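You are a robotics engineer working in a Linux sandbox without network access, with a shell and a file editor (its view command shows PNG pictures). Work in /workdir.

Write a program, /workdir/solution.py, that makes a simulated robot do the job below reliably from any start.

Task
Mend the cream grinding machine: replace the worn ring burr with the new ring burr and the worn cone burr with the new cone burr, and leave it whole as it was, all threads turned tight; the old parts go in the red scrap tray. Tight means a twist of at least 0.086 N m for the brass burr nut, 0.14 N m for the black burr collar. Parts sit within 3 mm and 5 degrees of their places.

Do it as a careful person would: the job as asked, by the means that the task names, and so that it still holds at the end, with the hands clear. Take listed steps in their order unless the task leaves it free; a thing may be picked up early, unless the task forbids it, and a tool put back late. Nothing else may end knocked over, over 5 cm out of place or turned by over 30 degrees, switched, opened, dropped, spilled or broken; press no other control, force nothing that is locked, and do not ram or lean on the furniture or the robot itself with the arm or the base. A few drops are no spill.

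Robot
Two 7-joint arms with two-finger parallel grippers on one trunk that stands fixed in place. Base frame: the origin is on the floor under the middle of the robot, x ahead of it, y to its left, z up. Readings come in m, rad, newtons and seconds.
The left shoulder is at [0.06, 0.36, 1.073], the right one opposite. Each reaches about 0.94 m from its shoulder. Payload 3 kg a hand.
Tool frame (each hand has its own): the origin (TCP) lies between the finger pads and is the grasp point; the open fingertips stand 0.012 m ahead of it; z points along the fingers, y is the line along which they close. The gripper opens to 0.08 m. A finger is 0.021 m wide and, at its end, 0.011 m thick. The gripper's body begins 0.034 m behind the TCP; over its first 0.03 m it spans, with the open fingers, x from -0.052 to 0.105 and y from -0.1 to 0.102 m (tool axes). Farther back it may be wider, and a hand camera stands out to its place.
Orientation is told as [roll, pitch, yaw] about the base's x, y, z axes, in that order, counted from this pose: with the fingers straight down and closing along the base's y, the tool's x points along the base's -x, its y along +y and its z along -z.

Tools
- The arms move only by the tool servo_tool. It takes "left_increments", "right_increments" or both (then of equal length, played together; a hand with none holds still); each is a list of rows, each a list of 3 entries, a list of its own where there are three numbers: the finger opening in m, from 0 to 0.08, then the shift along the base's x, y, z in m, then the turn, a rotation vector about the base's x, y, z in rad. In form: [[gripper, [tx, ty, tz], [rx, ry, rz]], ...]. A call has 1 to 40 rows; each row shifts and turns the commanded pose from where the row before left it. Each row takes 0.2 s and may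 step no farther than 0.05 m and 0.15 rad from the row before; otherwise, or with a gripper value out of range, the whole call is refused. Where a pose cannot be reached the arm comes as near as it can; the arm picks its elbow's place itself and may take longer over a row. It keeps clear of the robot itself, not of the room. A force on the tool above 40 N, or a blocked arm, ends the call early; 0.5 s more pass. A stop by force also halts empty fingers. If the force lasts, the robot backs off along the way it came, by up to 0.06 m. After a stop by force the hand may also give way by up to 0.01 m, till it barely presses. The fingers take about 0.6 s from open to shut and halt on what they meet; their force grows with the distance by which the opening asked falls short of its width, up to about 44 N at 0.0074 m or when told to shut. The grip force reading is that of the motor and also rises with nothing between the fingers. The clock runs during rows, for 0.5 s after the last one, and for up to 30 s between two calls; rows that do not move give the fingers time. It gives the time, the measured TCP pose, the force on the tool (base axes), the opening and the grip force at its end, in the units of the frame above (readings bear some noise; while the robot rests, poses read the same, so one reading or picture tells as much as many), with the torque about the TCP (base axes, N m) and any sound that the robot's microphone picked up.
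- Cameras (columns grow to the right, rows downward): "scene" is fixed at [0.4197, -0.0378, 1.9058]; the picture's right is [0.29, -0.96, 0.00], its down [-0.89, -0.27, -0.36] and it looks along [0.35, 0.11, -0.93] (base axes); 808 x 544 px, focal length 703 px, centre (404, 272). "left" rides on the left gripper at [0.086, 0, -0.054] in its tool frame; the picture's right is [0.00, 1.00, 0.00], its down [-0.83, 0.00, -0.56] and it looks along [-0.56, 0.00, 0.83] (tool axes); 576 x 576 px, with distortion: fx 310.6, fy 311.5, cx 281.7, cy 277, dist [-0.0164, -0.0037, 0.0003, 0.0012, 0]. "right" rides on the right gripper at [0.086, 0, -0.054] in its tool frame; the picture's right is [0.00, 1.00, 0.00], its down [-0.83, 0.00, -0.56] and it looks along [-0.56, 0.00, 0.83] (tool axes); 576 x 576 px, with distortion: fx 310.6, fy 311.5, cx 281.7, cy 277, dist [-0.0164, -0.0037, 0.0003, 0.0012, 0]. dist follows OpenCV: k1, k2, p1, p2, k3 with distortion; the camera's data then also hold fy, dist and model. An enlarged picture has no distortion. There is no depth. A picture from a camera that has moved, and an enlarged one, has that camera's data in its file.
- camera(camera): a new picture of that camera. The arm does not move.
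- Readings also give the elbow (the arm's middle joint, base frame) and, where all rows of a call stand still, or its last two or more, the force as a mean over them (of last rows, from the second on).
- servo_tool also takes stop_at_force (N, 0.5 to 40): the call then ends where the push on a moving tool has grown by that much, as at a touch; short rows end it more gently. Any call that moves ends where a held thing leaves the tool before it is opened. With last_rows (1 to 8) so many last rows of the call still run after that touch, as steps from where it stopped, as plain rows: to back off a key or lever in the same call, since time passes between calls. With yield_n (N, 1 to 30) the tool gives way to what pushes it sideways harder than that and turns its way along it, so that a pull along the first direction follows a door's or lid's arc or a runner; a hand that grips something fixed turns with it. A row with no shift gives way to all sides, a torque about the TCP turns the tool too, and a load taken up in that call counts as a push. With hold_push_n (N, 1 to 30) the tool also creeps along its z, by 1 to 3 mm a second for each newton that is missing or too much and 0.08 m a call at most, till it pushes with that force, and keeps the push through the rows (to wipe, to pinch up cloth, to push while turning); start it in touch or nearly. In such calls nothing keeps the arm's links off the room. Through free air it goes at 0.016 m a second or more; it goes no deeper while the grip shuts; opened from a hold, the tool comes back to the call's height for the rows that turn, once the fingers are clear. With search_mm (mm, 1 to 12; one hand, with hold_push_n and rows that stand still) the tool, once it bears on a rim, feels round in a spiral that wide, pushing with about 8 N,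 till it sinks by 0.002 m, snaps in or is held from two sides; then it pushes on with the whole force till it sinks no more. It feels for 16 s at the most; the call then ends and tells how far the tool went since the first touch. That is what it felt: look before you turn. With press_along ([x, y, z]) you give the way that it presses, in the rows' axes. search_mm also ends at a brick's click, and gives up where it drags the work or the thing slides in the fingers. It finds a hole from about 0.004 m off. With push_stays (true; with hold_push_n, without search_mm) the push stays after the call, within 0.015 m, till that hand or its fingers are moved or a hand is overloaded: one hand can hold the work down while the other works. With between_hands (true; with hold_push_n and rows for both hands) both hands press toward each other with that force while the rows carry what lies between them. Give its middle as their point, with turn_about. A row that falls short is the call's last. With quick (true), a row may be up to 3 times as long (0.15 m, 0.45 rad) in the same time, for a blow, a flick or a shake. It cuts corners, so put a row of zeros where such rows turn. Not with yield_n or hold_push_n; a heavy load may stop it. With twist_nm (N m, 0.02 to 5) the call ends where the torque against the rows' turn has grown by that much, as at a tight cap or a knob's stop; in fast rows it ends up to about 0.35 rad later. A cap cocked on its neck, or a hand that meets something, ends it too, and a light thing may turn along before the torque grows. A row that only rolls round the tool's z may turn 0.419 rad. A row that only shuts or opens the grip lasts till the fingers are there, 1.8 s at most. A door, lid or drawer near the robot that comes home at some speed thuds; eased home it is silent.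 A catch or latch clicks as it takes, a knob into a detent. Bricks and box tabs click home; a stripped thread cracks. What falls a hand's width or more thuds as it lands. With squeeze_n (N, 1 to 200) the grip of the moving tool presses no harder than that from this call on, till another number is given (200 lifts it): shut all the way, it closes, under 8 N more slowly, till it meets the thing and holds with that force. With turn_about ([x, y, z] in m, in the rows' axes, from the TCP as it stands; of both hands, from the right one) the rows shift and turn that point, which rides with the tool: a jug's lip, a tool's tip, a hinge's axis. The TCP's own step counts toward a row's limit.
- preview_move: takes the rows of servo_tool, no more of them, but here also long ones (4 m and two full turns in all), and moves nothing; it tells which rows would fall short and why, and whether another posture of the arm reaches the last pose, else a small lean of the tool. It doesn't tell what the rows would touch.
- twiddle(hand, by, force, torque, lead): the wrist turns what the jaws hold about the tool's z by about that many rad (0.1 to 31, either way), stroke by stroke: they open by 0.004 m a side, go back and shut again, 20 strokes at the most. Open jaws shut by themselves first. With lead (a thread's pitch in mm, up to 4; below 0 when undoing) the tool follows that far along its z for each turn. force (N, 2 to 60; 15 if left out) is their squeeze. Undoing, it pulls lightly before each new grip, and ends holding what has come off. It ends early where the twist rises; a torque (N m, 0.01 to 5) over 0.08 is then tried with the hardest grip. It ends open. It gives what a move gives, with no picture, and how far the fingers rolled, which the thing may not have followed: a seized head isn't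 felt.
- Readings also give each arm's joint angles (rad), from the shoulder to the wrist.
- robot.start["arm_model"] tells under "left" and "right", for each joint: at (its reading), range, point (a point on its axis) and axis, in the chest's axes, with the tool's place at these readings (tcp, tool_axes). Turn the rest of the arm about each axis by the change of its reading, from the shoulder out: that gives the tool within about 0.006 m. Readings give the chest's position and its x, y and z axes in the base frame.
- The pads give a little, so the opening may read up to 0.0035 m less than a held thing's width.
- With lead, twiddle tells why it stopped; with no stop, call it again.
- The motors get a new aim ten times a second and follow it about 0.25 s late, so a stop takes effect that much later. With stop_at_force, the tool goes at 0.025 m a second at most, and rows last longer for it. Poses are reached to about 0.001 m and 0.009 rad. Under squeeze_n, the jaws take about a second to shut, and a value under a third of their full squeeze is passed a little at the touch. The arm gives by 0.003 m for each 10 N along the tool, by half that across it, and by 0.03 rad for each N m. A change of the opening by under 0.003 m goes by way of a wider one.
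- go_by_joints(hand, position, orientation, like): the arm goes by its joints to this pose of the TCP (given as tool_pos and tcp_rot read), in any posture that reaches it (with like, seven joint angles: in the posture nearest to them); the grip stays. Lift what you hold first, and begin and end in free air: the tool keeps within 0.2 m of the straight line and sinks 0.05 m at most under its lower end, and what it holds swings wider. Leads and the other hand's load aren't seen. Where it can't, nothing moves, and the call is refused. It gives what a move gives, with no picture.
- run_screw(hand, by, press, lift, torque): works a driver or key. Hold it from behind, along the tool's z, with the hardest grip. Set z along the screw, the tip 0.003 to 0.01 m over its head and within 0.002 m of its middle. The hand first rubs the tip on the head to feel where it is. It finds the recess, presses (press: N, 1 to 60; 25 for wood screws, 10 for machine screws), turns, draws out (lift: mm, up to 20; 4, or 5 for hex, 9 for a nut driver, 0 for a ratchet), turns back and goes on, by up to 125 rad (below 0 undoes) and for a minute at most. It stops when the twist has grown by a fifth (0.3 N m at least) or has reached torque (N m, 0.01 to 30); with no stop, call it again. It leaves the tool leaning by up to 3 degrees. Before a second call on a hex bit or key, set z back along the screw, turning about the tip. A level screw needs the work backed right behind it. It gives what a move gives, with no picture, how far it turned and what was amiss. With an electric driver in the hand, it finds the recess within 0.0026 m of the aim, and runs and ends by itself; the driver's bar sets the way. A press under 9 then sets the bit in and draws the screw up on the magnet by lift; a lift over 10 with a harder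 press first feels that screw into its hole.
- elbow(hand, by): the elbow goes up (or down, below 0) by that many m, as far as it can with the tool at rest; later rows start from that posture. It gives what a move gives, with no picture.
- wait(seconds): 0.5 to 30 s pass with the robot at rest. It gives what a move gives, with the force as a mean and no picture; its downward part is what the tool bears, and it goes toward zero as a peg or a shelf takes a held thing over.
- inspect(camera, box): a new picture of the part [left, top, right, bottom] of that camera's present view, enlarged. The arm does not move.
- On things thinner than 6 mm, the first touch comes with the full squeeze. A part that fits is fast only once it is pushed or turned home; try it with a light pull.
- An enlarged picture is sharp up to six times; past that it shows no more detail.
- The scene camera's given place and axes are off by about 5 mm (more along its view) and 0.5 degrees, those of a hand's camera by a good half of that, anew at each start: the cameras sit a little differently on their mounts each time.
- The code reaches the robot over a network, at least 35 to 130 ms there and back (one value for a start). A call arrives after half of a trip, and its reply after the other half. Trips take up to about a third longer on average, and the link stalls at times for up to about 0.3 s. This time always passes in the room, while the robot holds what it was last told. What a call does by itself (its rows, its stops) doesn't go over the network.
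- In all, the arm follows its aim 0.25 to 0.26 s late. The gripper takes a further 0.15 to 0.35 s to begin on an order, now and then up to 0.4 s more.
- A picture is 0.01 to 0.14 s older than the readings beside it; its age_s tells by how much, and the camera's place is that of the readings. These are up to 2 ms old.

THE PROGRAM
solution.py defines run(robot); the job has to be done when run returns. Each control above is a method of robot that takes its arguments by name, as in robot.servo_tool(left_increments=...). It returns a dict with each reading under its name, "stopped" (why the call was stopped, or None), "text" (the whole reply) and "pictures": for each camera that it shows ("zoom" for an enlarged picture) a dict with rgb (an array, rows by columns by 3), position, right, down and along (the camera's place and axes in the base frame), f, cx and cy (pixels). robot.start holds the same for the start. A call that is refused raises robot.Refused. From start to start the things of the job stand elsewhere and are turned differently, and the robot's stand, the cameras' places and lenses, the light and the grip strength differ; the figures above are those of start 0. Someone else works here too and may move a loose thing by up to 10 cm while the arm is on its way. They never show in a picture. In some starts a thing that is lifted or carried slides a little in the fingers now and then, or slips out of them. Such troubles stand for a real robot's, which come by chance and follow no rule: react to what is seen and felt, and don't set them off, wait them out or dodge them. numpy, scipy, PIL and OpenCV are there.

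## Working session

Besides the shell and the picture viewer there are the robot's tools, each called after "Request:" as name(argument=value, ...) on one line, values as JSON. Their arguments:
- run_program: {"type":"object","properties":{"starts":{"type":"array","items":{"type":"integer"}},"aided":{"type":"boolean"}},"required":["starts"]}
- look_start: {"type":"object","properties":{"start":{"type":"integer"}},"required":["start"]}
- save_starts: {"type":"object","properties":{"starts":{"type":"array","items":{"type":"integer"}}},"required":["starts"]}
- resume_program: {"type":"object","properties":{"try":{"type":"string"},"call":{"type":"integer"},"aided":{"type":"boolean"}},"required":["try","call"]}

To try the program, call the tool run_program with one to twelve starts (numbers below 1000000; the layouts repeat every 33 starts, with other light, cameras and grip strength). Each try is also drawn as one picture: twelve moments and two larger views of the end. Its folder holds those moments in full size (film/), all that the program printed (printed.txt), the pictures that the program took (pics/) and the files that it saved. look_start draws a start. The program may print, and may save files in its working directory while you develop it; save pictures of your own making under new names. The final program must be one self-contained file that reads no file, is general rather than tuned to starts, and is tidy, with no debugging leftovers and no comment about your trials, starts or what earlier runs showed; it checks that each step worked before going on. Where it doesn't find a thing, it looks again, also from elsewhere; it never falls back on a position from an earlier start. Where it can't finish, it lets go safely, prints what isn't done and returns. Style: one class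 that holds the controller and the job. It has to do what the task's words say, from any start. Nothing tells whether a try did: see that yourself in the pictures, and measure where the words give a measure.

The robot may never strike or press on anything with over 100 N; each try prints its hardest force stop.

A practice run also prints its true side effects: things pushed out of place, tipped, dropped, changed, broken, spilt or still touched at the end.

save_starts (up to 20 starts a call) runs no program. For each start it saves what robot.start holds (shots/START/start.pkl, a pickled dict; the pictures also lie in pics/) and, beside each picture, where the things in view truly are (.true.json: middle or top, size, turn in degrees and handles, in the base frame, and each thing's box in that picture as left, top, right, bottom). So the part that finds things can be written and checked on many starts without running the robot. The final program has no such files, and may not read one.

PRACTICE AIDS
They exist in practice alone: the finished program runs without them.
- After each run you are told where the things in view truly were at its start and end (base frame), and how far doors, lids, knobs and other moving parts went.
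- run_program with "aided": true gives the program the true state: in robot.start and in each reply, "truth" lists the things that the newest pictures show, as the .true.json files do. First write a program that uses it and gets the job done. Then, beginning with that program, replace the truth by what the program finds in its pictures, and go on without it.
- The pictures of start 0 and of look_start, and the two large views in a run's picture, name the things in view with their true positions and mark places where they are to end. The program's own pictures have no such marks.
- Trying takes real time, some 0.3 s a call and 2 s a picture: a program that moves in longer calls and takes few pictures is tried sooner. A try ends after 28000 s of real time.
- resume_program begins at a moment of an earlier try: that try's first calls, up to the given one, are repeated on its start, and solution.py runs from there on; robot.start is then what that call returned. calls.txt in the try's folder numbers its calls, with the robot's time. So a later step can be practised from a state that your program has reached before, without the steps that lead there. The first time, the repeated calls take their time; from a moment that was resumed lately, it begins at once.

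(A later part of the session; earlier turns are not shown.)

Request:
resume_program(try="049_start587", call=458, aided=true)

```text
start 587: the program ran to its end; ended at 841 s after 34 calls; force stops 0; side effects: sg collar is still touched; picture: runs/050_start587/film.png
truly, at the start (base frame, m): new cone burr middle [0.789, 0.239, 0.764], turned 102.0 degrees; new ring burr middle [0.745, 0.127, 0.764], turned -172.0 degrees; bean hopper middle [0.713, 0.01, 0.923], turned -90.0 degrees; black burr collar middle [0.713, 0.01, 0.885], turned -90.0 degrees; walnut hopper lid middle [0.713, 0.01, 0.955], turned -90.0 degrees; scrap top [0.808, -0.235, 0.756], turned -90.0 degrees; cream grinding machine middle [0.695, 0.009, 0.826], turned -90.0 degrees
truly, at the end (base frame, m): new cone burr middle [0.713, 0.01, 0.879], turned 92.0 degrees; new ring burr middle [0.713, 0.009, 0.876], turned -109.0 degrees; bean hopper middle [0.649, -0.158, 0.783], turned -84.0 degrees; brass burr nut middle [0.713, 0.01, 0.899], turned -174.0 degrees; black burr collar middle [0.713, 0.01, 0.885], turned 138.0 degrees; walnut hopper lid middle [0.649, -0.158, 0.815], turned -84.0 degrees; worn ring burr middle [0.808, -0.272, 0.768], turned 152.0 degrees; worn cone burr middle [0.808, -0.211, 0.768], turned -38.0 degrees; scrap top [0.808, -0.235, 0.756], turned -90.0 degrees; cream grinding machine middle [0.695, 0.009, 0.826], turned -90.0 degrees; burr service board middle [0.733, 0.01, 0.746], turned -90.0 degrees; red scrap tray middle [0.808, -0.235, 0.765], turned -90.0 degrees; burr service leaflet middle [1.033, 0.162, 0.873], turned -82.0 degrees; cream t-shirt middle [1.042, -0.23, 0.776]
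{'left_tool_pos': [0.7133, 0.0097, 0.8952], 'left_tcp_rot': [0.005, 0.009, 2.433], 'left_torque': [0.02, 0.0, -0.01], 'left_width': 0.0587, 'left_grasp_force': 38.9, 'right_tool_pos': [0.6012, -0.3155, 1.275], 'right_tcp_rot': [-0.002, 0.0, -0.009], 'right_torque': [0.02, 0.02, -0.02], 'right_width': 0.0795, 'right_grasp_force': 0.1}
[{'name': 'black burr collar', 'centre': [0.713, 0.01, 0.885], 'size': [0.06, 0.06, 0.038], 'yaw': 104.0, 'tilt': 0, 'foot_top_z': [0.866, 0.904]}]
cw 2.431 0.22 None
[{'name': 'black burr collar', 'centre': [0.713, 0.01, 0.885], 'size': [0.06, 0.06, 0.038], 'yaw': 104.0, 'tilt': 0, 'foot_top_z': [0.866, 0.904]}]
ccw 2.442 -0.24 None
ccw 2.462 -0.19 None
ccw 2.482 -0.18 None
ccw 2.502 -0.19 None
ccw 2.526 -0.15 None
ccw 2.538 -0.17 None
ccw 2.562 -0.13 None
ccw 2.587 -0.09 None
ccw 2.599 -0.11 None
ccw 2.627 -0.09 None
ccw 2.641 -0.13 None
ccw 2.667 -0.07 None
ccw 2.683 -0.05 None
ccw 2.707 -0.03 None
ccw 2.722 -0.08 None
ccw 2.744 -0.1 None
ccw 2.763 -0.07 None
ccw 2.784 -0.02 None
ccw 2.807 -0.02 None
ccw 2.824 0.02 None
ccw 2.847 -0.02 None
ccw 2.864 0.0 None
ccw 2.887 0.04 None
ccw 2.904 -0.01 None
ccw 2.925 0.0 None
ccw 2.948 -0.04 None
ccw 2.965 0.0 None
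ccw 2.988 -0.02 None
ccw 3.004 -0.03 None
ccw 3.028 0.02 None
[{'name': 'black burr collar', 'centre': [0.713, 0.01, 0.885], 'size': [0.06, 0.06, 0.038], 'yaw': 138.0, 'tilt': 0, 'foot_top_z': [0.866, 0.904]}]
```

```bash
cd /workdir && cp old/final_049.py solution.py
```

```text
(no output)
```

View /workdir/runs/049_start593/film.png

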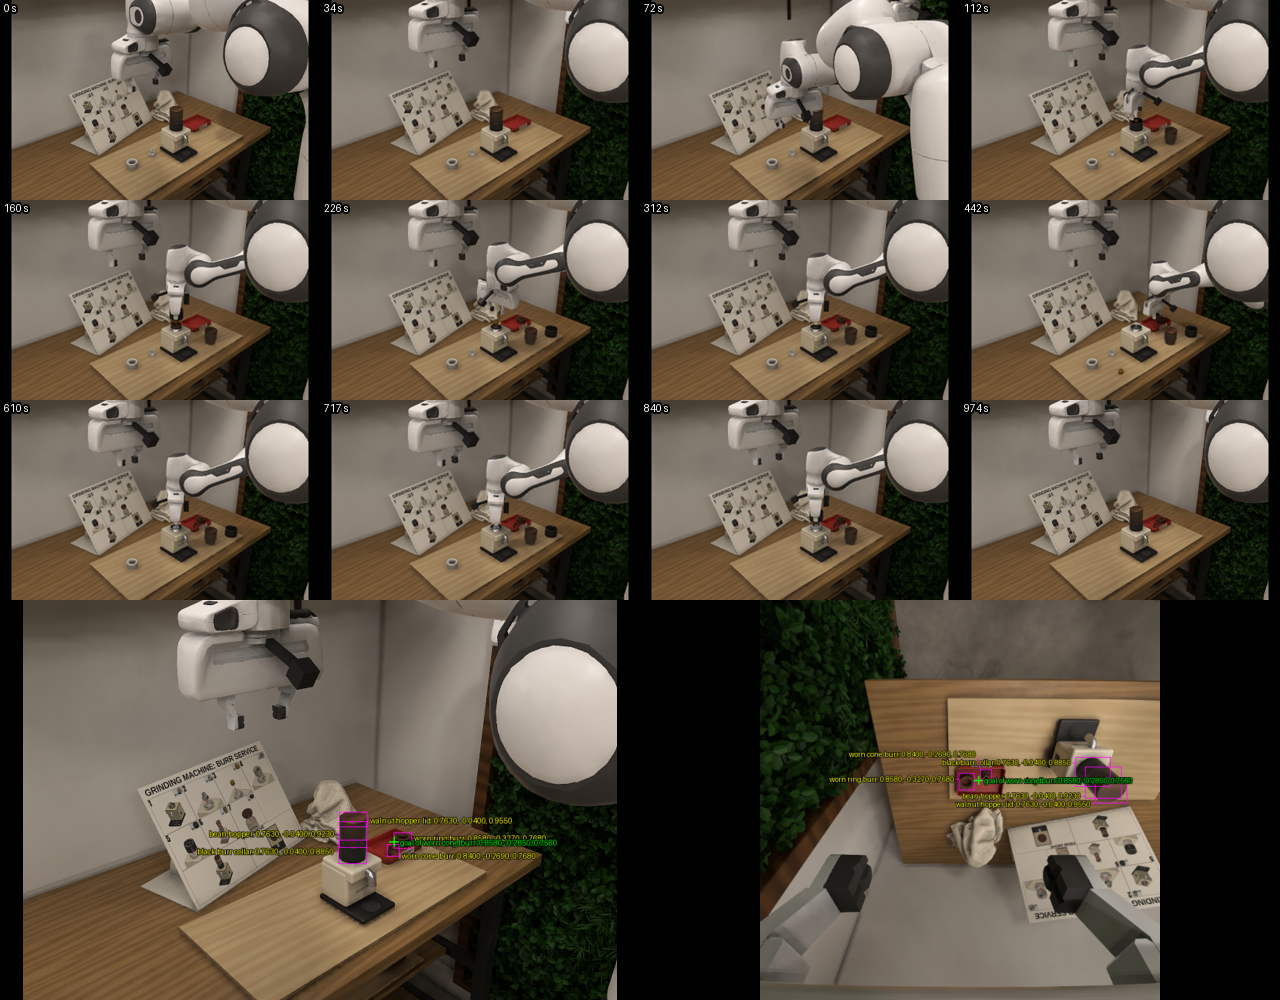

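View /workdir/runs/049_start589/film.png

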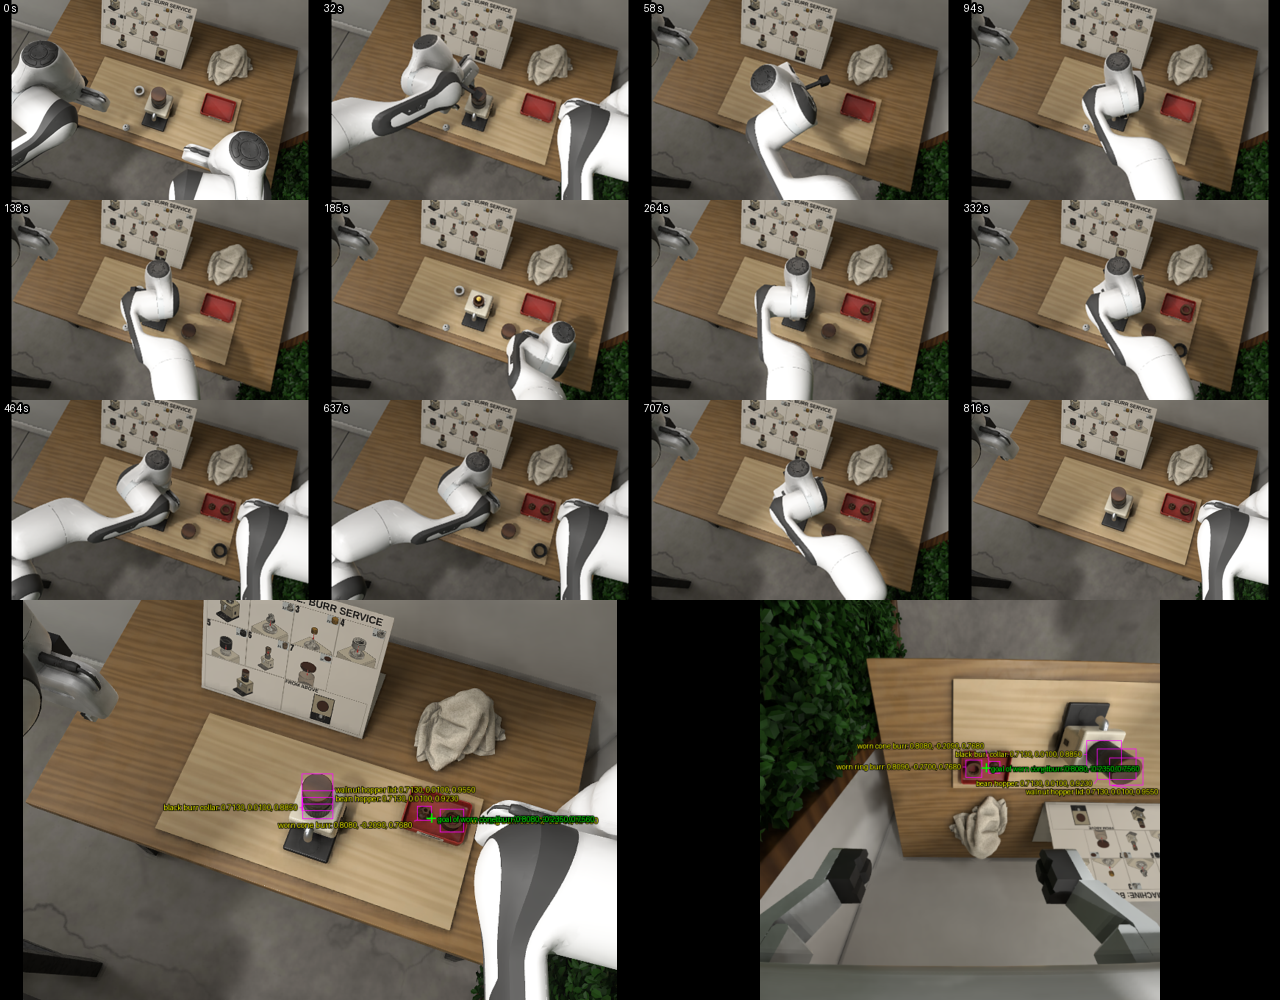

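```bash
cd /workdir && cmp solution.py old/final_049.py && sed -n 130,660p solution.py
```

```text
def lattice(halves, step):
    """Points a step apart that fill a box round the origin."""
    lines = [step * np.arange(-int(half / step), int(half / step) + 1) for half in halves]
    return np.stack(np.meshgrid(*lines, indexing="ij"), -1).reshape(-1, len(lines))


def within(points, middle, yaw, halves):
    """Which of the points lie over a level rectangle."""
    return np.all(np.abs((points - middle) @ turned(yaw))[..., :2] < halves, -1)


def beyond(first, second):
    """Signed distance from a corner, given those from its two faces."""
    return np.sqrt(np.maximum(first, 0) ** 2 + np.maximum(second, 0) ** 2) \
        + np.minimum(np.maximum(first, second), 0)


def clearance(points, obstacles):
    """Signed distance from each point to the nearest obstacle."""
    x, y, z = np.moveaxis(points, -1, 0).copy()
    nearest = np.full(np.shape(z), np.inf)
    for middle, halves, yaw, rounding, top in obstacles:
        ahead, aside, cos, sin = x - middle[0], y - middle[1], np.cos(yaw), np.sin(yaw)
        flat = beyond(np.abs(cos * ahead + sin * aside) - halves[0],
                      np.abs(cos * aside - sin * ahead) - halves[1])
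        nearest = np.minimum(nearest, beyond(flat - rounding, z - top))
    return nearest


def kind_of(name):
    return name.split()[-1]


def shape_of(name):
    return SHAPES[kind_of(name)]


def size_of(name):
    """The radius of the ball round a part."""
    return np.hypot(shape_of(name)["radius"], shape_of(name)["height"] / 2)


def middle_of(name, foot, axis):
    return foot + axis * shape_of(name)["height"] / 2


def gape(name):
    """The opening with which the fingers go round a part."""
    return shape_of(name)["width"] + 0.02


def headroom(name):
    """How high to carry a part over things, as it may slide down in the fingers."""
    return 0.012 + 0.28 * shape_of(name)["height"]


def stack_of(names):
    """Parts at their seats, as pieces for an outline."""
    return [(kind_of(name), shape_of(name)["seat"]) for name in names]


def quarter_turns(name, lean):
    """How a part let go with this lean settles: upright (0), on its side (1) or its head (2)."""
    tipping = np.arctan2(shape_of(name)["radius"], shape_of(name)["height"] / 2)
    return np.digitize(lean, (0.75 * tipping, np.pi - tipping))


def resting(name, spot, axis):
    """The foot and axis with which a part comes to rest when it is let go over a spot like this."""
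    shape, turns = shape_of(name), quarter_turns(name, lean_of(axis))
    if turns != 1:
        return (raised(spot, shape["height"]), -UP) if turns else (spot, UP)
    axis = axis * (1, 1, 0) / np.hypot(*axis[:2])
    return raised(spot, shape["radius"]) - axis * shape["height"] / 2, axis


def surface(name, foot, axis):
    """Points round the corners of a part."""
    angles = np.linspace(0, 2 * np.pi, 16, endpoint=False)
    points = [np.c_[r * np.cos(angles), r * np.sin(angles), z + 0 * angles]
              for r, z, _ in PROFILES[kind_of(name)]]
    return foot + np.vstack(points) / 1000 @ standing(axis).T


# ---------------------------------------------------------------------- outlines in pictures

def prepared(picture, shift=(0, 0, 0), turn=(0, 0, 0)):
    """A picture without distortion, its camera put right by a shift and a turn in its own axes."""
    rgb, f = picture["rgb"], picture["f"]
    centre = np.array([picture["cx"], picture["cy"]])
    if "dist" in picture:
        lens = [np.array([[f, 0, centre[0]], [0, fy, centre[1]], [0, 0, 1]])
                for fy in (picture["fy"], f)]
        rgb = cv2.undistort(rgb, lens[0], np.array(picture["dist"]), None, lens[1])
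    axes = np.array([picture["right"], picture["down"], picture["along"]])
    return dict(rgb=rgb, f=f, centre=centre, edges={}, eye=picture["position"] + shift @ axes,
                axes=Rotation.from_rotvec(turn).as_matrix() @ axes)


def project(view, points):
    """Pixels, as complex numbers, at which the points appear."""
    seen = (points - view["eye"]) @ view["axes"].T
    scale = view["f"] / np.maximum(seen[..., 2], 1e-3)
    return complex(*view["centre"]) + (seen[..., 0] + 1j * seen[..., 1]) * scale


def on_level(view, pixels, height):
    """The points at this height that appear at the pixels."""
    flat = (np.asarray(pixels) - complex(*view["centre"])) / view["f"]
    rays = np.stack([flat.real, flat.imag, np.ones(flat.shape)], -1) @ view["axes"]
    return view["eye"] + rays * ((height - view["eye"][2]) / np.minimum(rays[..., 2:], -1e-3))


def in_picture(view, pixels, margin=2):
    rows, columns = view["rgb"].shape[:2]
    return (pixels.real > margin) & (pixels.real < columns - margin) \
        & (pixels.imag > margin) & (pixels.imag < rows - margin)


def sample(image, pixels):
    pixels = np.atleast_2d(pixels) - (0.5 + 0.5j)
    return cv2.remap(image, pixels.real.astype(np.float32), pixels.imag.astype(np.float32),
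                     cv2.INTER_LINEAR)


def edge_field(view, blur):
    """For each pixel the square of the colour gradient as a complex number: raw, and levelled."""
    if blur not in view["edges"]:
        lab = cv2.cvtColor(view["rgb"].astype(np.float32) / 255, cv2.COLOR_RGB2Lab)
        lab = cv2.GaussianBlur(lab * np.float32([1, 1.4, 1.4]), (0, 0), blur)
        across, down = (cv2.Sobel(lab, -1, k, 1 - k) * (blur / 8) for k in (1, 0))
        raw = np.dstack([(across ** 2 - down ** 2).sum(2), (2 * across * down).sum(2)])
        size = np.hypot(raw[..., 0], raw[..., 1])
        around = cv2.blur(np.sqrt(size), (int(8 * blur) + 1,) * 2) ** 2
        view["edges"][blur] = raw, raw / (size + around + 0.3)[..., None]
    return view["edges"][blur]


def edge_strength(field, pixels, normals):
    """How strongly the picture changes along the normals (unit complex numbers) at the pixels."""
    found = sample(field, pixels)
    return found[..., 0] * (normals ** 2).real + found[..., 1] * (normals ** 2).imag


def is_hidden(points, eye, pieces):
    """Which of the points a stack of round pieces hides from the eye, all in the stack's frame."""
    solid = np.zeros((1100, 200), np.uint8)  # a half section, four pixels to the mm
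    for kind, lift in pieces:
        corners = np.array(PROFILES[kind])[:, :2] + (0, 1000 * lift + 10)
        cv2.fillPoly(solid, [np.round(corners * 4).astype(np.int32)], 1)
    solid = cv2.erode(solid, np.ones((3, 3), np.uint8))
    towards = (eye - points) / np.linalg.norm(eye - points, axis=1, keepdims=True)
    way = points[:, None] + towards[:, None] * np.arange(0.001, 0.09, 0.001)[:, None]
    rows = np.clip(np.round(way[..., 2] * 4000 + 40).astype(int), 0, 1099)
    columns = np.minimum(np.round(np.hypot(way[..., 0], way[..., 1]) * 4000).astype(int), 199)
    return solid[rows, columns].any(1)


def outline(pieces, eye, hiding=()):
    """The visible edges of a stack of round pieces, each given as (kind, height of its foot).

    Gives pairs of points a short way apart along the edges, in the frame of the stack."""
    distance, bearing = np.hypot(*eye[:2]), np.arctan2(eye[1], eye[0])
    step = max(r for kind, _ in pieces for r, _, _ in PROFILES[kind]) / 13000
    marks = []
    for kind, lift in pieces:
        corners = np.array(PROFILES[kind]) * (0.001, 0.001, 1) + (0, lift, 0)
        for k, (r, z, look) in enumerate(corners):
            if look == HIDDEN:
                continue
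            angles = np.linspace(0, 2 * np.pi, max(int(2 * np.pi * r / step), 24), endpoint=False)
            before = corners[k] - corners[k - 1]
            after = corners[(k + 1) % len(corners)] - corners[k]
            if look == ROUNDED:
                outside = distance * np.cos(angles - bearing) - r
                facing = [side[1] * outside - side[0] * (eye[2] - z) for side in (before, after)]
                angles = angles[facing[0] * facing[1] < 0]
            marks += [[(r, angle, z), (r, angle + 0.01, z)] for angle in angles]
            flare, rise, change = after
            if look + change != HIDDEN and rise > 0.002:
                limb = (r - flare / rise * (z - eye[2])) / distance
                shares = np.arange(step / 2, rise, step) / rise if abs(limb) < 1 else []
                marks += [[(r + s * flare, bearing + side * np.arccos(limb), z + s * rise)
                           for s in (share, share + 0.01)] for share in shares for side in (-1, 1)]
    r, angle, z = np.moveaxis(np.array(marks), -1, 0)
    marks = np.stack([r * np.cos(angle), r * np.sin(angle), z], -1)
    return marks[~is_hidden(marks[:, 0], eye, (*pieces, *hiding))]


def placed_outline(view, pieces, foot, axis, hiding=()):
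    turn = standing(axis)
    return foot + outline(pieces, (view["eye"] - foot) @ turn, hiding) @ turn.T


def hidden_edges(view, front, back):
    """What one stack hides of the outline of another. Each is given as (pieces, foot, axis)."""
    (pieces, foot, axis), marks = front, placed_outline(view, *back)
    turn = standing(axis)
    return marks[is_hidden((marks[:, 0] - foot) @ turn, (view["eye"] - foot) @ turn, pieces)]


def in_pixels(view, marks):
    """Pixels and unit normals of an outline."""
    pixels = project(view, marks)
    along = pixels[:, 1] - pixels[:, 0]
    return pixels[:, 0], 1j * along / np.maximum(np.abs(along), 1e-9)


def match(view, marks, shifts, blur):
    """How well the outline, moved by each of the shifts, lies on edges of the picture."""
    _, normals = in_pixels(view, marks)
    field = edge_field(view, blur)[1]
    return np.concatenate([
        edge_strength(field, project(view, marks[:, 0] + shifts[k:k + 4000, None]), normals).mean(1)
        for k in range(0, len(shifts), 4000)])


def nearest_edges(view, marks, reach, blur):
    """For each point of an outline: the edge within reach (px), its normal and how plain it is."""
    pixels, normals = in_pixels(view, marks)
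    steps = np.linspace(-reach, reach, 21)
    probes = pixels[:, None] + normals[:, None] * steps
    raw, levelled = (edge_strength(field, probes, normals[:, None])
                     for field in edge_field(view, blur))
    raw = np.sqrt(np.maximum(raw, 0))
    peak = (raw[:, 1:-1] > raw[:, :-2]) & (raw[:, 1:-1] >= raw[:, 2:])
    plain = np.where(peak & in_picture(view, probes[:, 1:-1]), np.maximum(levelled[:, 1:-1], 0), 0)
    best = np.argmax(plain * (1 - 0.6 * (steps[1:-1] / reach) ** 2), axis=1)
    each = np.arange(len(best))
    before, at, after = (raw[each, best + k] for k in range(3))
    between = 0.5 * (after - before) / np.maximum(2 * at - before - after, 1e-9)
    offset = steps[best + 1] + np.clip(between, -0.5, 0.5) * (steps[1] - steps[0])
    return pixels + normals * offset, normals, plain[each, best]


def share_seen(view, marks, reach):
    """How much of an outline has a plain edge within reach (px)."""
    return np.mean(np.clip(nearest_edges(view, marks, reach, 1.2)[2] / 0.4, 0, 1) ** 2)


def adjust(view, outline_at, guess, spread, reaches):
    """Find the numbers with which outline_at(numbers) lies best on the picture's edges.

    They are expected at zero, give or take spread. Gives them and the share of it that was seen."""
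    numbers, spread = np.array(guess, float), np.array(spread)
    marks = outline_at(numbers)
    pixel_size = np.mean((marks[:, 0] - view["eye"]) @ view["axes"][2]) / view["f"]
    for reach in reaches:
        edges, normals, plain = nearest_edges(view, marks, reach, 1.2 if reach < 7 else 2.5)
        for _ in range(3):
            pixels = project(view, marks[:, 0])
            miss = ((edges - pixels) / normals).real
            nudged = np.array([project(view, outline_at(numbers + change)[:, 0])
                               for change in 1e-4 * np.eye(len(spread))])
            slopes = ((nudged - pixels) / normals).real.T / 1e-4
            weights = plain ** 2 / (1 + (miss / (0.3 * reach)) ** 2)
            weights *= 30 / len(miss) / max(0.00015 / pixel_size, 0.5) ** 2
            numbers += np.linalg.solve((slopes.T * weights) @ slopes + np.diag(spread ** -2.0),
                                       (slopes.T * weights) @ miss - numbers / spread ** 2)
            marks = outline_at(numbers)
    return numbers, share_seen(view, marks, reaches[-1])


def coarseness(view, marks):
    """The blur (px) with which to look for an outline, and the step (m) that goes with it."""
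    size = np.std(project(view, marks[:, 0]))
    blur = 5.0 if size > 60 else 2.5 if size > 25 else 1.2
    return blur, 1.3 * blur * np.mean((marks[:, 0] - view["eye"]) @ view["axes"][2]) / view["f"]


def locate(view, pieces, foot, axis, spread, hiding=()):
    """Find a stack near this foot and axis; spread tells how near: sideways, in height, in tilt.

    Gives its foot, its axis and the share of its outline that was seen."""
    turn = standing(axis)
    points = outline(pieces, (view["eye"] - foot) @ turn, hiding)
    if len(points) < 10 \
            or np.mean(in_picture(view, project(view, foot + points[:, 0] @ turn.T))) < 0.3:
        return foot, axis, 0.0
    middle = np.mean(points[:, 0, 2]) * UP
    pivot = foot + turn @ middle

    def leaning(numbers):
        return turn @ Rotation.from_rotvec([*numbers[3:], 0]).as_matrix()

    def placed(numbers, points):
        return pivot + numbers[:3] + (points - middle) @ leaning(numbers).T

    sigmas = np.array(spread)[[0, 0, 1, 2, 2]]
    blur, step = coarseness(view, placed(np.zeros(5), points))
    shifts = lattice(2.5 * sigmas[:3], max(step, (np.prod(5 * sigmas[:3]) / 12000) ** (1 / 3)))
    lean_step = max(1.2 * step / np.std(points[:, 0], 0).max(), sigmas[3] / 1.01)
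    leans = lattice(2 * sigmas[3:], lean_step) if sigmas[3] > 0.05 else [(0, 0)]
    score = np.array([match(view, placed(np.r_[0, 0, 0, lean], points[::2]), shifts, blur)
                      for lean in leans]) - 0.004 * np.sum((shifts / sigmas[:3]) ** 2, 1)
    k, j = np.unravel_index(np.argmax(score), score.shape)
    guess = np.r_[shifts[j], leans[k]]
    for reaches in ((2.4, 2.4, 1.6), (1.6, 1.0, 0.6)):
        eye = middle + (view["eye"] - pivot - guess[:3]) @ leaning(guess)
        points = outline(pieces, eye, hiding)
        guess, seen = adjust(view, lambda numbers: placed(numbers, points), guess, sigmas,
                             np.maximum(blur * np.array(reaches), 2.0))
    if abs(np.mean(in_pixels(view, placed(guess, points))[1] ** 2)) > 0.62:
        seen = 0.0  # from here the outline is little more than a line, which any edge would fit
    return placed(guess, np.zeros(3)), leaning(guess)[:, 2], seen


def locate_any_way_up(view, kind, middle, spread):
    """Like locate, for a part that may lie in any way about this middle."""
    piece, half = [(kind, 0.0)], SHAPES[kind]["height"] / 2
    blur, step = coarseness(view, placed_outline(view, piece, middle, UP))
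    shifts = lattice((2 * spread, 2 * spread, 0.0), max(1.3 * step, spread / 6)) @ view["axes"]
    found = []
    for heights, tilt, favour in ((np.r_[1, -1, np.zeros(34)], 0.04, 0.1),  # at rest on a level
                                  (np.linspace(0.98, -0.98, 140), 0.09, 0.0)):
        bearings, widths = 2.4 * np.arange(len(heights)), np.sqrt(1 - heights ** 2)
        tried = []
        for axis in np.c_[widths * np.cos(bearings), widths * np.sin(bearings), heights]:
            foot = middle - half * axis
            score = match(view, placed_outline(view, piece, foot, axis)[::2], shifts, 1.6 * blur)
            tried.append((score.max() + 0.03 * axis[2], foot + shifts[np.argmax(score)], axis))
        for _, foot, axis in sorted(tried, key=lambda each: -each[0])[:7]:
            foot, axis, seen = locate(view, piece, foot, axis, (0.002, 0.003, tilt))
            found.append((seen + favour + 0.03 * axis[2], foot, axis, tilt))
    _, foot, axis, tilt = max(found, key=lambda each: each[0])
    return locate(view, piece, foot, axis, (0.002, 0.002, tilt))


def is_reversed(view, kind, foot, axis, expected):
    """Whether a part whose two ends have much the same outline is really the other way round.

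    Only its foot has a round mouth. If neither end faces the camera, the expected axis decides."""
    shape = SHAPES[kind]
    if "mouth" not in shape:
        return False
    foot_is_near = (foot + axis * shape["height"] / 2 - view["eye"]) @ axis > 0
    end = foot if foot_is_near else foot + axis * shape["height"]
    if abs((end - view["eye"]) @ axis) < 0.62 * np.linalg.norm(end - view["eye"]):
        return axis @ expected < -0.5
    angles = np.linspace(0, 2 * np.pi, 60, endpoint=False)[:, None] + (0, 0.01)
    rim = shape["mouth"] * np.stack([np.cos(angles), np.sin(angles), 0 * angles], -1)
    shifts = lattice((0.0012, 0.0012, 0.0), 0.0003) @ view["axes"]
    blur = 2.5 if np.linalg.norm(end - view["eye"]) < 0.0002 * view["f"] else 1.2
    return foot_is_near != (match(view, end + rim @ standing(axis).T, shifts, blur).max() > 0.35)


def sweep(view, pieces, middle, halves):
    """The place on a level stretch at which an upright stack fits the picture best."""
    shifts = lattice((0.03, 0.03, 0.0), 0.003)
    best = (-1.0, middle)
    for tile in middle + lattice((*halves, 0.0), 0.06):
        if in_picture(view, project(view, tile + 0.15 * UP), -30):
            score = match(view, placed_outline(view, pieces, tile, UP)[::4], shifts, 1.6)
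            if score.max() > best[0]:
                best = (score.max(), tile + shifts[np.argmax(score)])
    return best


def rectangle(half_x, half_y, height, shift=0.0):
    """The outline of a level rectangle, without its rounded corners."""
    marks = []
    for side, share in itertools.product((-1, 1), np.linspace(-0.85, 0.85, 24)):
        marks.append([(shift + side * half_x, s * half_y, height) for s in (share, share + 0.01)])
        marks.append([(shift + s * half_x, side * half_y, height) for s in (share, share + 0.01)])
    return np.array(marks)


def fit_flat(views, marks, middle, halves, yaws):
    """The place and yaw at which an outline that stands level fits the pictures best."""
    shifts = lattice((*halves, 0.0), 0.003)
    for blur in (2.5, 1.2):
        outlines = [middle + marks @ turned(yaw).T for yaw in yaws]
        score = np.array([sum(match(view, each, shifts, blur) for view in views)
                          for each in outlines])
        k, j = np.unravel_index(np.argmax(score), score.shape)
        middle, yaw = middle + shifts[j], yaws[k]
        shifts = lattice((0.004, 0.004, 0.0), 0.001)
        yaws = yaw + np.linspace(-1, 1, 9) * (yaws[1] - yaws[0])
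    return middle, yaw, score.max()


def tint(rgb):
    """Brightness, redness and blueness, as logarithms."""
    red, green, blue = np.moveaxis(np.log(rgb.astype(np.float32) + 8), -1, 0)
    return np.stack([green, red - green, blue - green], -1)


def covered(view, points):
    """A mask of the pixels inside the hull of the points."""
    pixels = project(view, points)
    mask = np.zeros(view["rgb"].shape[:2], np.uint8)
    cv2.fillConvexPoly(mask, cv2.convexHull(np.c_[pixels.real, pixels.imag].astype(np.int32)), 1)
    return mask > 0


def blobs(likeness, radius):
    """Indices and scores of the round patches of this radius (in cells), the best first."""
    means = []
    for size in (int(radius), int(1.8 * radius)):
        disc = cv2.getStructuringElement(cv2.MORPH_ELLIPSE, (2 * size + 1,) * 2).astype(np.float32)
        means.append(cv2.filter2D(likeness, -1, disc / disc.sum()))
    score = 1.9 * means[0] - 2.0 * means[1]
    peaks = (score == cv2.dilate(score, np.ones((2 * int(radius) + 1,) * 2))) & (score > 0.03)
    return sorted(zip(np.flatnonzero(peaks), score[peaks]), key=lambda pair: -pair[1])


def mount_error(sightings):
    """From several sightings (view, point) of one point: the point, and what is amiss with the
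    camera's place and axes."""
    first = sightings[0][1]
    slopes, misses = [np.diag(1 / np.repeat([0.05, 0.003, 0.007], 3))], [np.zeros(9)]
    for view, point in sightings:
        seen = view["axes"] @ (point - view["eye"])
        ray = seen / np.linalg.norm(seen)
        weight = (np.eye(3) - 0.7 * np.outer(ray, ray)) / (0.0006 * np.linalg.norm(seen))
        slopes.append(weight @ np.hstack([view["axes"], -np.eye(3), np.cross(np.eye(3), seen).T]))
        misses.append(weight @ view["axes"] @ (point - first))
    found = np.linalg.lstsq(np.vstack(slopes), np.concatenate(misses), rcond=None)[0]
    return first + found[:3], found[3:6], found[6:]


class BurrChange:
    """Drives the robot through the job."""

    def __init__(self, robot):
        self.robot = robot
        self.now = dict(robot.start)
        chest = np.array(self.now["chest position"])
        self.shoulder = {h: chest + self.now["arm_model"][h]["point"][0] for h in HANDS}
        self.lens = {camera: prepared(picture) for camera, picture in self.now["pictures"].items()}
        self.mount_error = {camera: (np.zeros(3), np.zeros(3)) for camera in self.lens}
        self.board_tint = {}
        self.aim = {h: self.measured(h) for h in HANDS}
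        self.mount = {h: ((self.lens[h]["eye"] - self.aim[h][:3]) @ tool_axes(self.aim[h]),
                          self.lens[h]["axes"] @ tool_axes(self.aim[h])) for h in HANDS}
        self.rest = {}  # where each hand waits while the other works
        self.opening = {h: 0.08 for h in HANDS}
        self.held = {h: None for h in HANDS}
        self.slanted = {h: False for h in HANDS}  # whether the grip is not square to the part
        self.in_hand = {}  # foot and axis of the held part, in the tool frame
        self.machine = self.board = self.tray = None
        self.machine_yaw = self.board_yaw = self.tray_yaw = self.hopper_yaw = 0.0
        self.fitted = list(OLD_BUILD)
        self.perched = {}  # foot of a part that is on the shaft but not home or not tight
        self.loose = {}  # foot and axis of the parts that lie about
        self.attempts = 0  # at the part in hand; as they add up, it is looked for from other sides
        self.blocked = []  # points at which something unforeseen was felt
        self.failed_poses = {h: [] for h in HANDS}
        self.dead_ends = []  # places at which a part seemed to be, but no hand can get at it

    # ------------------------------------------------------------------ moving

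    def azimuth(self, hand, place):
        offset = np.asarray(place)[..., :2] - self.shoulder[hand][:2]
        return np.arctan2(offset[..., 1], offset[..., 0])

    def measured(self, hand):
        """The hand's pose as read, with the yaw unwrapped by the last joint."""
        pose = np.r_[self.now[hand + "_tool_pos"], self.now[hand + "_tcp_rot"]]
        last_joint = self.now[hand + "_joint angles"][6]
        rough = self.azimuth(hand, pose) + (last_joint if hand == "left" else -last_joint)
        pose[5] += 2 * np.pi * np.round((rough - pose[5]) / (2 * np.pi))
        return pose

    def servo(self, hand, poses, **options):
        """Play one row for each pose. Returns why the arm stopped short, or None."""
        for first in range(0, len(poses), 40):
            way = np.array([self.aim[hand], *poses[first:first + 40]])
            shifts = np.diff(np.round(way[:, :3], 4), axis=0)
            turns = (rotation(way[1:]) * rotation(way[:-1]).inv()).as_rotvec()
            rows = [[self.opening[hand], np.round(s, 4).tolist(), np.round(t, 5).tolist()]
                    for s, t in zip(shifts, turns)]
            reply = self.robot.servo_tool(**{hand + "_increments": rows}, **options)
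            self.now.update(reply)
            stop = reply["stopped"] or ("out of reach" if "out of reach" in reply["text"] else None)
            if not stop:
                self.aim[hand] = way[-1]
                continue
            here = self.measured(hand)
            line = way[-1] - way[0]
            if "row's line" in stop and np.any(line[:3]):
                here = way[0] + line * ((here - way[0])[:3] @ line[:3]) / (line[:3] @ line[:3])
            self.aim[hand] = here
            return stop
        return None

    def travel(self, hand, goals, speed=0.2, turn=0.14, settle=1, **options):
        """Go straight from goal to goal, then stand still for some rows."""
        poses, at = [], self.aim[hand]
        for goal in np.atleast_2d(goals):
            change = goal - at
            angle = np.hypot(abs(change[3]) + abs(change[5]), change[4])  # at the most
            rows = max(np.linalg.norm(change[:3]) / (speed * ROW_TIME), angle / turn)
            rows = int(np.ceil(rows - 1e-6))
            poses += [at + change * (k + 1) / rows for k in range(rows)]
            at = goal
        return self.servo(hand, poses + [at] * settle, **options)

    def tuck_elbow(self, hand):
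        """Raise the elbow if it has swung outwards."""
        wrist = self.wrist(hand, self.aim[hand]) - self.shoulder[hand]
        outward = np.cross(UP, wrist) / np.hypot(*wrist[:2]) * np.sign(self.shoulder[hand][1])
        if (self.now[hand + "_elbow"] - self.shoulder[hand]) @ outward > 0.045:
            self.now.update(self.robot.elbow(hand=hand, by=0.1))

    def feel(self, hand, height, force=3.0, speed=0.012):
        """Go up or down by this height. True if the hand met something on the way."""
        goal = raised(self.aim[hand], height)
        return self.travel(hand, goal, speed, settle=0, stop_at_force=force) is not None

    def home_in(self, hand, goal, tolerance):
        return not self.travel(hand, goal, 0.08, settle=2) and self.trim(hand, goal, tolerance)

    def trim(self, hand, goal, tolerance):
        """Steer the measured pose onto the goal against the joints' friction. False if stopped."""
        for gain in (0.8, 0.6, 0.6, 0.5):
            error = goal - self.measured(hand)
            if np.linalg.norm(error[:2]) < tolerance and np.abs(error[2:5]).max() < 0.008 \
                    and abs(error[2]) < 0.001:
                break
            if self.travel(hand, self.aim[hand] + gain * error):
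                return False
        return True

    def set_fingers(self, hand, opening, **options):
        self.opening[hand] = float(np.clip(opening, 0.0, 0.08))
        self.servo(hand, [self.aim[hand]], **options)
        return self.now[hand + "_width"]

    def grip(self, hand, name, squeeze=30):
        """Shut the fingers. True if what they hold is as wide as the part."""
```

Request:
run_program(starts=[597,598,599,600,601,602,603,604,605,606,607,608])

```text
start 597: the program ran to its end; ended at 916 s after 503 calls; force stops 0; side effects: none; picture: runs/051_start597/film.png
truly, at the start (base frame, m): new cone burr middle [0.75, 0.104, 0.764], turned 14.0 degrees; new ring burr middle [0.692, 0.204, 0.764], turned -130.0 degrees; bean hopper middle [0.763, -0.04, 0.923], turned -90.0 degrees; black burr collar middle [0.763, -0.04, 0.885], turned -90.0 degrees; walnut hopper lid middle [0.763, -0.04, 0.955], turned -90.0 degrees; scrap top [0.858, -0.285, 0.756], turned -90.0 degrees
truly, at the end (base frame, m): bean hopper middle [0.763, -0.04, 0.923], turned -90.0 degrees; black burr collar middle [0.763, -0.04, 0.885], turned 114.0 degrees; walnut hopper lid middle [0.763, -0.04, 0.955], turned -90.0 degrees; worn ring burr middle [0.854, -0.32, 0.768], turned 153.0 degrees; worn cone burr middle [0.838, -0.259, 0.768], turned -118.0 degrees; scrap top [0.858, -0.285, 0.756], turned -90.0 degrees
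the nut holds against a twist of 0.11 N m or more
the collar holds against a twist of 0.17 N m or more
the machine is mended

start 598: the program ran to its end; ended at 832 s after 469 calls; force stops 0; side effects: none; picture: runs/051_start598/film.png
truly, at the start (base frame, m): new cone burr middle [0.744, 0.211, 0.764], turned -43.0 degrees; new ring burr middle [0.825, 0.164, 0.764], turned -152.0 degrees; bean hopper middle [0.763, -0.04, 0.923], turned -90.0 degrees; black burr collar middle [0.763, -0.04, 0.885], turned -90.0 degrees; walnut hopper lid middle [0.763, -0.04, 0.955], turned -90.0 degrees; scrap top [0.858, -0.285, 0.756], turned -90.0 degrees
truly, at the end (base frame, m): bean hopper middle [0.762, -0.04, 0.923], turned -90.0 degrees; black burr collar middle [0.763, -0.04, 0.885], turned 114.0 degrees; walnut hopper lid middle [0.762, -0.04, 0.955], turned -90.0 degrees; worn ring burr middle [0.856, -0.322, 0.768], turned -25.0 degrees; worn cone burr middle [0.839, -0.258, 0.768], turned -118.0 degrees; scrap top [0.858, -0.285, 0.756], turned -90.0 degrees
the nut holds against a twist of 0.11 N m or more
the collar holds against a twist of 0.17 N m or more
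the machine is mended

start 599: the program ran to its end; ended at 802 s after 442 calls; force stops 0; side effects: none; picture: runs/051_start599/film.png
truly, at the start (base frame, m): new cone burr middle [0.759, 0.021, 0.764], turned -59.0 degrees; new ring burr middle [0.813, 0.113, 0.764], turned -168.0 degrees; bean hopper middle [0.713, -0.09, 0.923], turned -90.0 degrees; black burr collar middle [0.713, -0.09, 0.885], turned -90.0 degrees; walnut hopper lid middle [0.713, -0.09, 0.955], turned -90.0 degrees; scrap top [0.808, -0.335, 0.756], turned -90.0 degrees
truly, at the end (base frame, m): bean hopper middle [0.713, -0.09, 0.923], turned -91.0 degrees; black burr collar middle [0.713, -0.09, 0.885], turned 78.0 degrees; walnut hopper lid middle [0.713, -0.09, 0.955], turned -91.0 degrees; worn ring burr middle [0.806, -0.3, 0.768], turned 158.0 degrees; worn cone burr middle [0.807, -0.362, 0.768], turned -27.0 degrees; scrap top [0.808, -0.335, 0.756], turned -90.0 degrees
the nut holds against a twist of 0.11 N m or more
the collar holds against a twist of 0.17 N m or more
the machine is mended

start 600: the program ran to its end; ended at 537 s after 282 calls; force stops 0; side effects: none; picture: runs/051_start600/film.png
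truly, at the start (base frame, m): new cone burr middle [0.833, 0.067, 0.764], turned 75.0 degrees; new ring burr middle [0.732, 0.213, 0.764], turned -129.0 degrees; bean hopper middle [0.763, -0.04, 0.923], turned -90.0 degrees; black burr collar middle [0.763, -0.04, 0.885], turned -90.0 degrees; walnut hopper lid middle [0.763, -0.04, 0.955], turned -90.0 degrees; scrap top [0.858, -0.285, 0.756], turned -90.0 degrees; cream grinding machine middle [0.745, -0.04, 0.826], turned -90.0 degrees
truly, at the end (base frame, m): new cone burr middle [0.896, -0.006, 0.764], turned 83.0 degrees; new ring burr middle [0.732, 0.213, 0.764], turned -128.0 degrees; bean hopper middle [0.7, -0.209, 0.783], turned -84.0 degrees; brass burr nut middle [0.686, 0.117, 0.76], turned 45.0 degrees; black burr collar middle [0.677, -0.34, 0.771], turned -80.0 degrees; walnut hopper lid middle [0.7, -0.209, 0.815], turned -84.0 degrees; worn ring burr middle [0.858, -0.321, 0.768], turned -39.0 degrees; worn cone burr middle [0.839, -0.258, 0.768], turned -120.0 degrees; scrap top [0.858, -0.285, 0.756], turned -90.0 degrees
neither hand can get at the new cone where it seems to be
stopped: the new cone is nowhere to be seen within reach
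not done: the new cone to the machine, the nut to the machine, the new ring to the machine, the collar to the machine, the hopper to the machine

start 601: the program ran to its end; ended at 847 s after 499 calls; force stops 0; side effects: none; picture: runs/051_start601/film.png
truly, at the start (base frame, m): new cone burr middle [0.7, 0.257, 0.764], turned -103.0 degrees; new ring burr middle [0.836, 0.172, 0.764], turned -38.0 degrees; bean hopper middle [0.713, 0.01, 0.923], turned -90.0 degrees; black burr collar middle [0.713, 0.01, 0.885], turned -90.0 degrees; walnut hopper lid middle [0.713, 0.01, 0.955], turned -90.0 degrees; scrap top [0.808, -0.235, 0.756], turned -90.0 degrees
truly, at the end (base frame, m): bean hopper middle [0.713, 0.01, 0.923], turned -91.0 degrees; black burr collar middle [0.713, 0.01, 0.885], turned 75.0 degrees; walnut hopper lid middle [0.713, 0.01, 0.955], turned -91.0 degrees; worn ring burr middle [0.805, -0.198, 0.768], turned -36.0 degrees; worn cone burr middle [0.806, -0.263, 0.768], turned 152.0 degrees; scrap top [0.808, -0.235, 0.756], turned -90.0 degrees
the nut holds against a twist of 0.11 N m or more
the collar holds against a twist of 0.17 N m or more
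the machine is mended

start 602: the program ran to its end; ended at 840 s after 460 calls; force stops 0; side effects: none; picture: runs/051_start602/film.png
truly, at the start (base frame, m): new cone burr middle [0.606, 0.157, 0.764], turned -78.0 degrees; new ring burr middle [0.662, 0.211, 0.764], turned -3.0 degrees; bean hopper middle [0.713, 0.01, 0.923], turned -90.0 degrees; black burr collar middle [0.713, 0.01, 0.885], turned -90.0 degrees; walnut hopper lid middle [0.713, 0.01, 0.955], turned -90.0 degrees; scrap top [0.808, -0.235, 0.756], turned -90.0 degrees
truly, at the end (base frame, m): bean hopper middle [0.713, 0.01, 0.923], turned -91.0 degrees; black burr collar middle [0.713, 0.01, 0.885], turned 114.0 degrees; walnut hopper lid middle [0.713, 0.01, 0.955], turned -91.0 degrees; worn ring burr middle [0.809, -0.271, 0.768], turned 152.0 degrees; worn cone burr middle [0.809, -0.211, 0.768], turned -36.0 degrees; scrap top [0.808, -0.235, 0.756], turned -90.0 degrees
the nut holds against a twist of 0.11 N m or more
the collar holds against a twist of 0.17 N m or more
the machine is mended

start 603: the program ran to its end; ended at 926 s after 529 calls; force stops 0; side effects: none; picture: runs/051_start603/film.png
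truly, at the start (base frame, m): new cone burr middle [0.672, 0.129, 0.764], turned 152.0 degrees; new ring burr middle [0.737, 0.156, 0.764], turned 111.0 degrees; bean hopper middle [0.763, -0.04, 0.923], turned -90.0 degrees; black burr collar middle [0.763, -0.04, 0.885], turned -90.0 degrees; walnut hopper lid middle [0.763, -0.04, 0.955], turned -90.0 degrees; scrap top [0.858, -0.285, 0.756], turned -90.0 degrees
truly, at the end (base frame, m): bean hopper middle [0.763, -0.04, 0.923], turned -97.0 degrees; black burr collar middle [0.763, -0.04, 0.885], turned 115.0 degrees; walnut hopper lid middle [0.763, -0.04, 0.955], turned -97.0 degrees; worn ring burr middle [0.858, -0.328, 0.768], turned -40.0 degrees; worn cone burr middle [0.838, -0.271, 0.768], turned -106.0 degrees; scrap top [0.858, -0.285, 0.756], turned -90.0 degrees
the nut holds against a twist of 0.11 N m or more
the collar holds against a twist of 0.17 N m or more
the hopper slipped out of the right hand
the machine is mended

start 604: the program ran to its end; ended at 777 s after 441 calls; force stops 0; side effects: none; picture: runs/051_start604/film.png
truly, at the start (base frame, m): new cone burr middle [0.765, 0.15, 0.764], turned -60.0 degrees; new ring burr middle [0.785, 0.217, 0.764], turned 0.0 degrees; bean hopper middle [0.713, -0.04, 0.923], turned -90.0 degrees; black burr collar middle [0.713, -0.04, 0.885], turned -90.0 degrees; walnut hopper lid middle [0.713, -0.04, 0.955], turned -90.0 degrees; scrap top [0.808, -0.285, 0.756], turned -90.0 degrees
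truly, at the end (base frame, m): bean hopper middle [0.713, -0.04, 0.923], turned -91.0 degrees; black burr collar middle [0.713, -0.04, 0.885], turned 21.0 degrees; walnut hopper lid middle [0.713, -0.04, 0.955], turned -91.0 degrees; worn ring burr middle [0.808, -0.32, 0.768], turned -27.0 degrees; worn cone burr middle [0.809, -0.257, 0.768], turned 157.0 degrees; scrap top [0.808, -0.285, 0.756], turned -90.0 degrees
the nut holds against a twist of 0.11 N m or more
the collar holds against a twist of 0.17 N m or more
the machine is mended

start 605: the program ran to its end; ended at 774 s after 448 calls; force stops 0; side effects: none; picture: runs/051_start605/film.png
truly, at the start (base frame, m): new cone burr middle [0.596, 0.075, 0.764], turned 108.0 degrees; new ring burr middle [0.688, 0.149, 0.764], turned 8.0 degrees; bean hopper middle [0.713, -0.09, 0.923], turned -90.0 degrees; black burr collar middle [0.713, -0.09, 0.885], turned -90.0 degrees; walnut hopper lid middle [0.713, -0.09, 0.955], turned -90.0 degrees; scrap top [0.808, -0.335, 0.756], turned -90.0 degrees
truly, at the end (base frame, m): bean hopper middle [0.713, -0.09, 0.923], turned -91.0 degrees; black burr collar middle [0.713, -0.09, 0.885], turned -27.0 degrees; walnut hopper lid middle [0.713, -0.09, 0.955], turned -91.0 degrees; worn ring burr middle [0.808, -0.299, 0.768], turned 158.0 degrees; worn cone burr middle [0.803, -0.361, 0.768], turned -27.0 degrees; scrap top [0.808, -0.335, 0.756], turned -90.0 degrees
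the nut holds against a twist of 0.11 N m or more
the collar holds against a twist of 0.17 N m or more
the machine is mended

start 606: the program ran to its end; ended at 864 s after 495 calls; force stops 0; side effects: none; picture: runs/051_start606/film.png
truly, at the start (base frame, m): new cone burr middle [0.668, 0.245, 0.764], turned -105.0 degrees; new ring burr middle [0.568, 0.239, 0.76], turned 64.0 degrees; bean hopper middle [0.713, 0.06, 0.923], turned -90.0 degrees; black burr collar middle [0.713, 0.06, 0.885], turned -90.0 degrees; walnut hopper lid middle [0.713, 0.06, 0.955], turned -90.0 degrees; scrap top [0.808, -0.185, 0.756], turned -90.0 degrees
truly, at the end (base frame, m): bean hopper middle [0.713, 0.06, 0.923], turned -91.0 degrees; black burr collar middle [0.713, 0.06, 0.885], turned 114.0 degrees; walnut hopper lid middle [0.713, 0.06, 0.955], turned -91.0 degrees; worn ring burr middle [0.809, -0.149, 0.768], turned -35.0 degrees; worn cone burr middle [0.807, -0.212, 0.768], turned -40.0 degrees; scrap top [0.808, -0.185, 0.756], turned -90.0 degrees
the nut holds against a twist of 0.11 N m or more
the collar holds against a twist of 0.17 N m or more
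the machine is mended

start 607: the program ran to its end; ended at 814 s after 476 calls; force stops 0; side effects: none; picture: runs/051_start607/film.png
truly, at the start (base frame, m): new cone burr middle [0.631, 0.047, 0.764], turned -83.0 degrees; new ring burr middle [0.752, 0.195, 0.764], turned -18.0 degrees; bean hopper middle [0.763, -0.04, 0.923], turned -90.0 degrees; black burr collar middle [0.763, -0.04, 0.885], turned -90.0 degrees; walnut hopper lid middle [0.763, -0.04, 0.955], turned -90.0 degrees; scrap top [0.858, -0.285, 0.756], turned -90.0 degrees
truly, at the end (base frame, m): bean hopper middle [0.763, -0.04, 0.923], turned -90.0 degrees; black burr collar middle [0.763, -0.04, 0.885], turned 116.0 degrees; walnut hopper lid middle [0.763, -0.04, 0.955], turned -90.0 degrees; worn ring burr middle [0.858, -0.322, 0.768], turned 154.0 degrees; worn cone burr middle [0.84, -0.256, 0.768], turned -119.0 degrees; scrap top [0.858, -0.285, 0.756], turned -90.0 degrees
the nut holds against a twist of 0.11 N m or more
the collar holds against a twist of 0.17 N m or more
the machine is mended

start 608: the program ran to its end; ended at 844 s after 504 calls; force stops 0; side effects: none; picture: runs/051_start608/film.png
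truly, at the start (base frame, m): new cone burr middle [0.629, 0.177, 0.764], turned -151.0 degrees; new ring burr middle [0.844, 0.131, 0.764], turned 36.0 degrees; bean hopper middle [0.713, 0.01, 0.923], turned -90.0 degrees; black burr collar middle [0.713, 0.01, 0.885], turned -90.0 degrees; walnut hopper lid middle [0.713, 0.01, 0.955], turned -90.0 degrees; scrap top [0.808, -0.235, 0.756], turned -90.0 degrees
truly, at the end (base frame, m): bean hopper middle [0.713, 0.01, 0.923], turned -92.0 degrees; black burr collar middle [0.713, 0.009, 0.885], turned 117.0 degrees; walnut hopper lid middle [0.713, 0.01, 0.955], turned -92.0 degrees; worn ring burr middle [0.808, -0.271, 0.768], turned 152.0 degrees; worn cone burr middle [0.809, -0.209, 0.768], turned -36.0 degrees; scrap top [0.808, -0.236, 0.756], turned -90.0 degrees
the nut holds against a twist of 0.11 N m or more
the collar holds against a twist of 0.17 N m or more
the machine is mended
```

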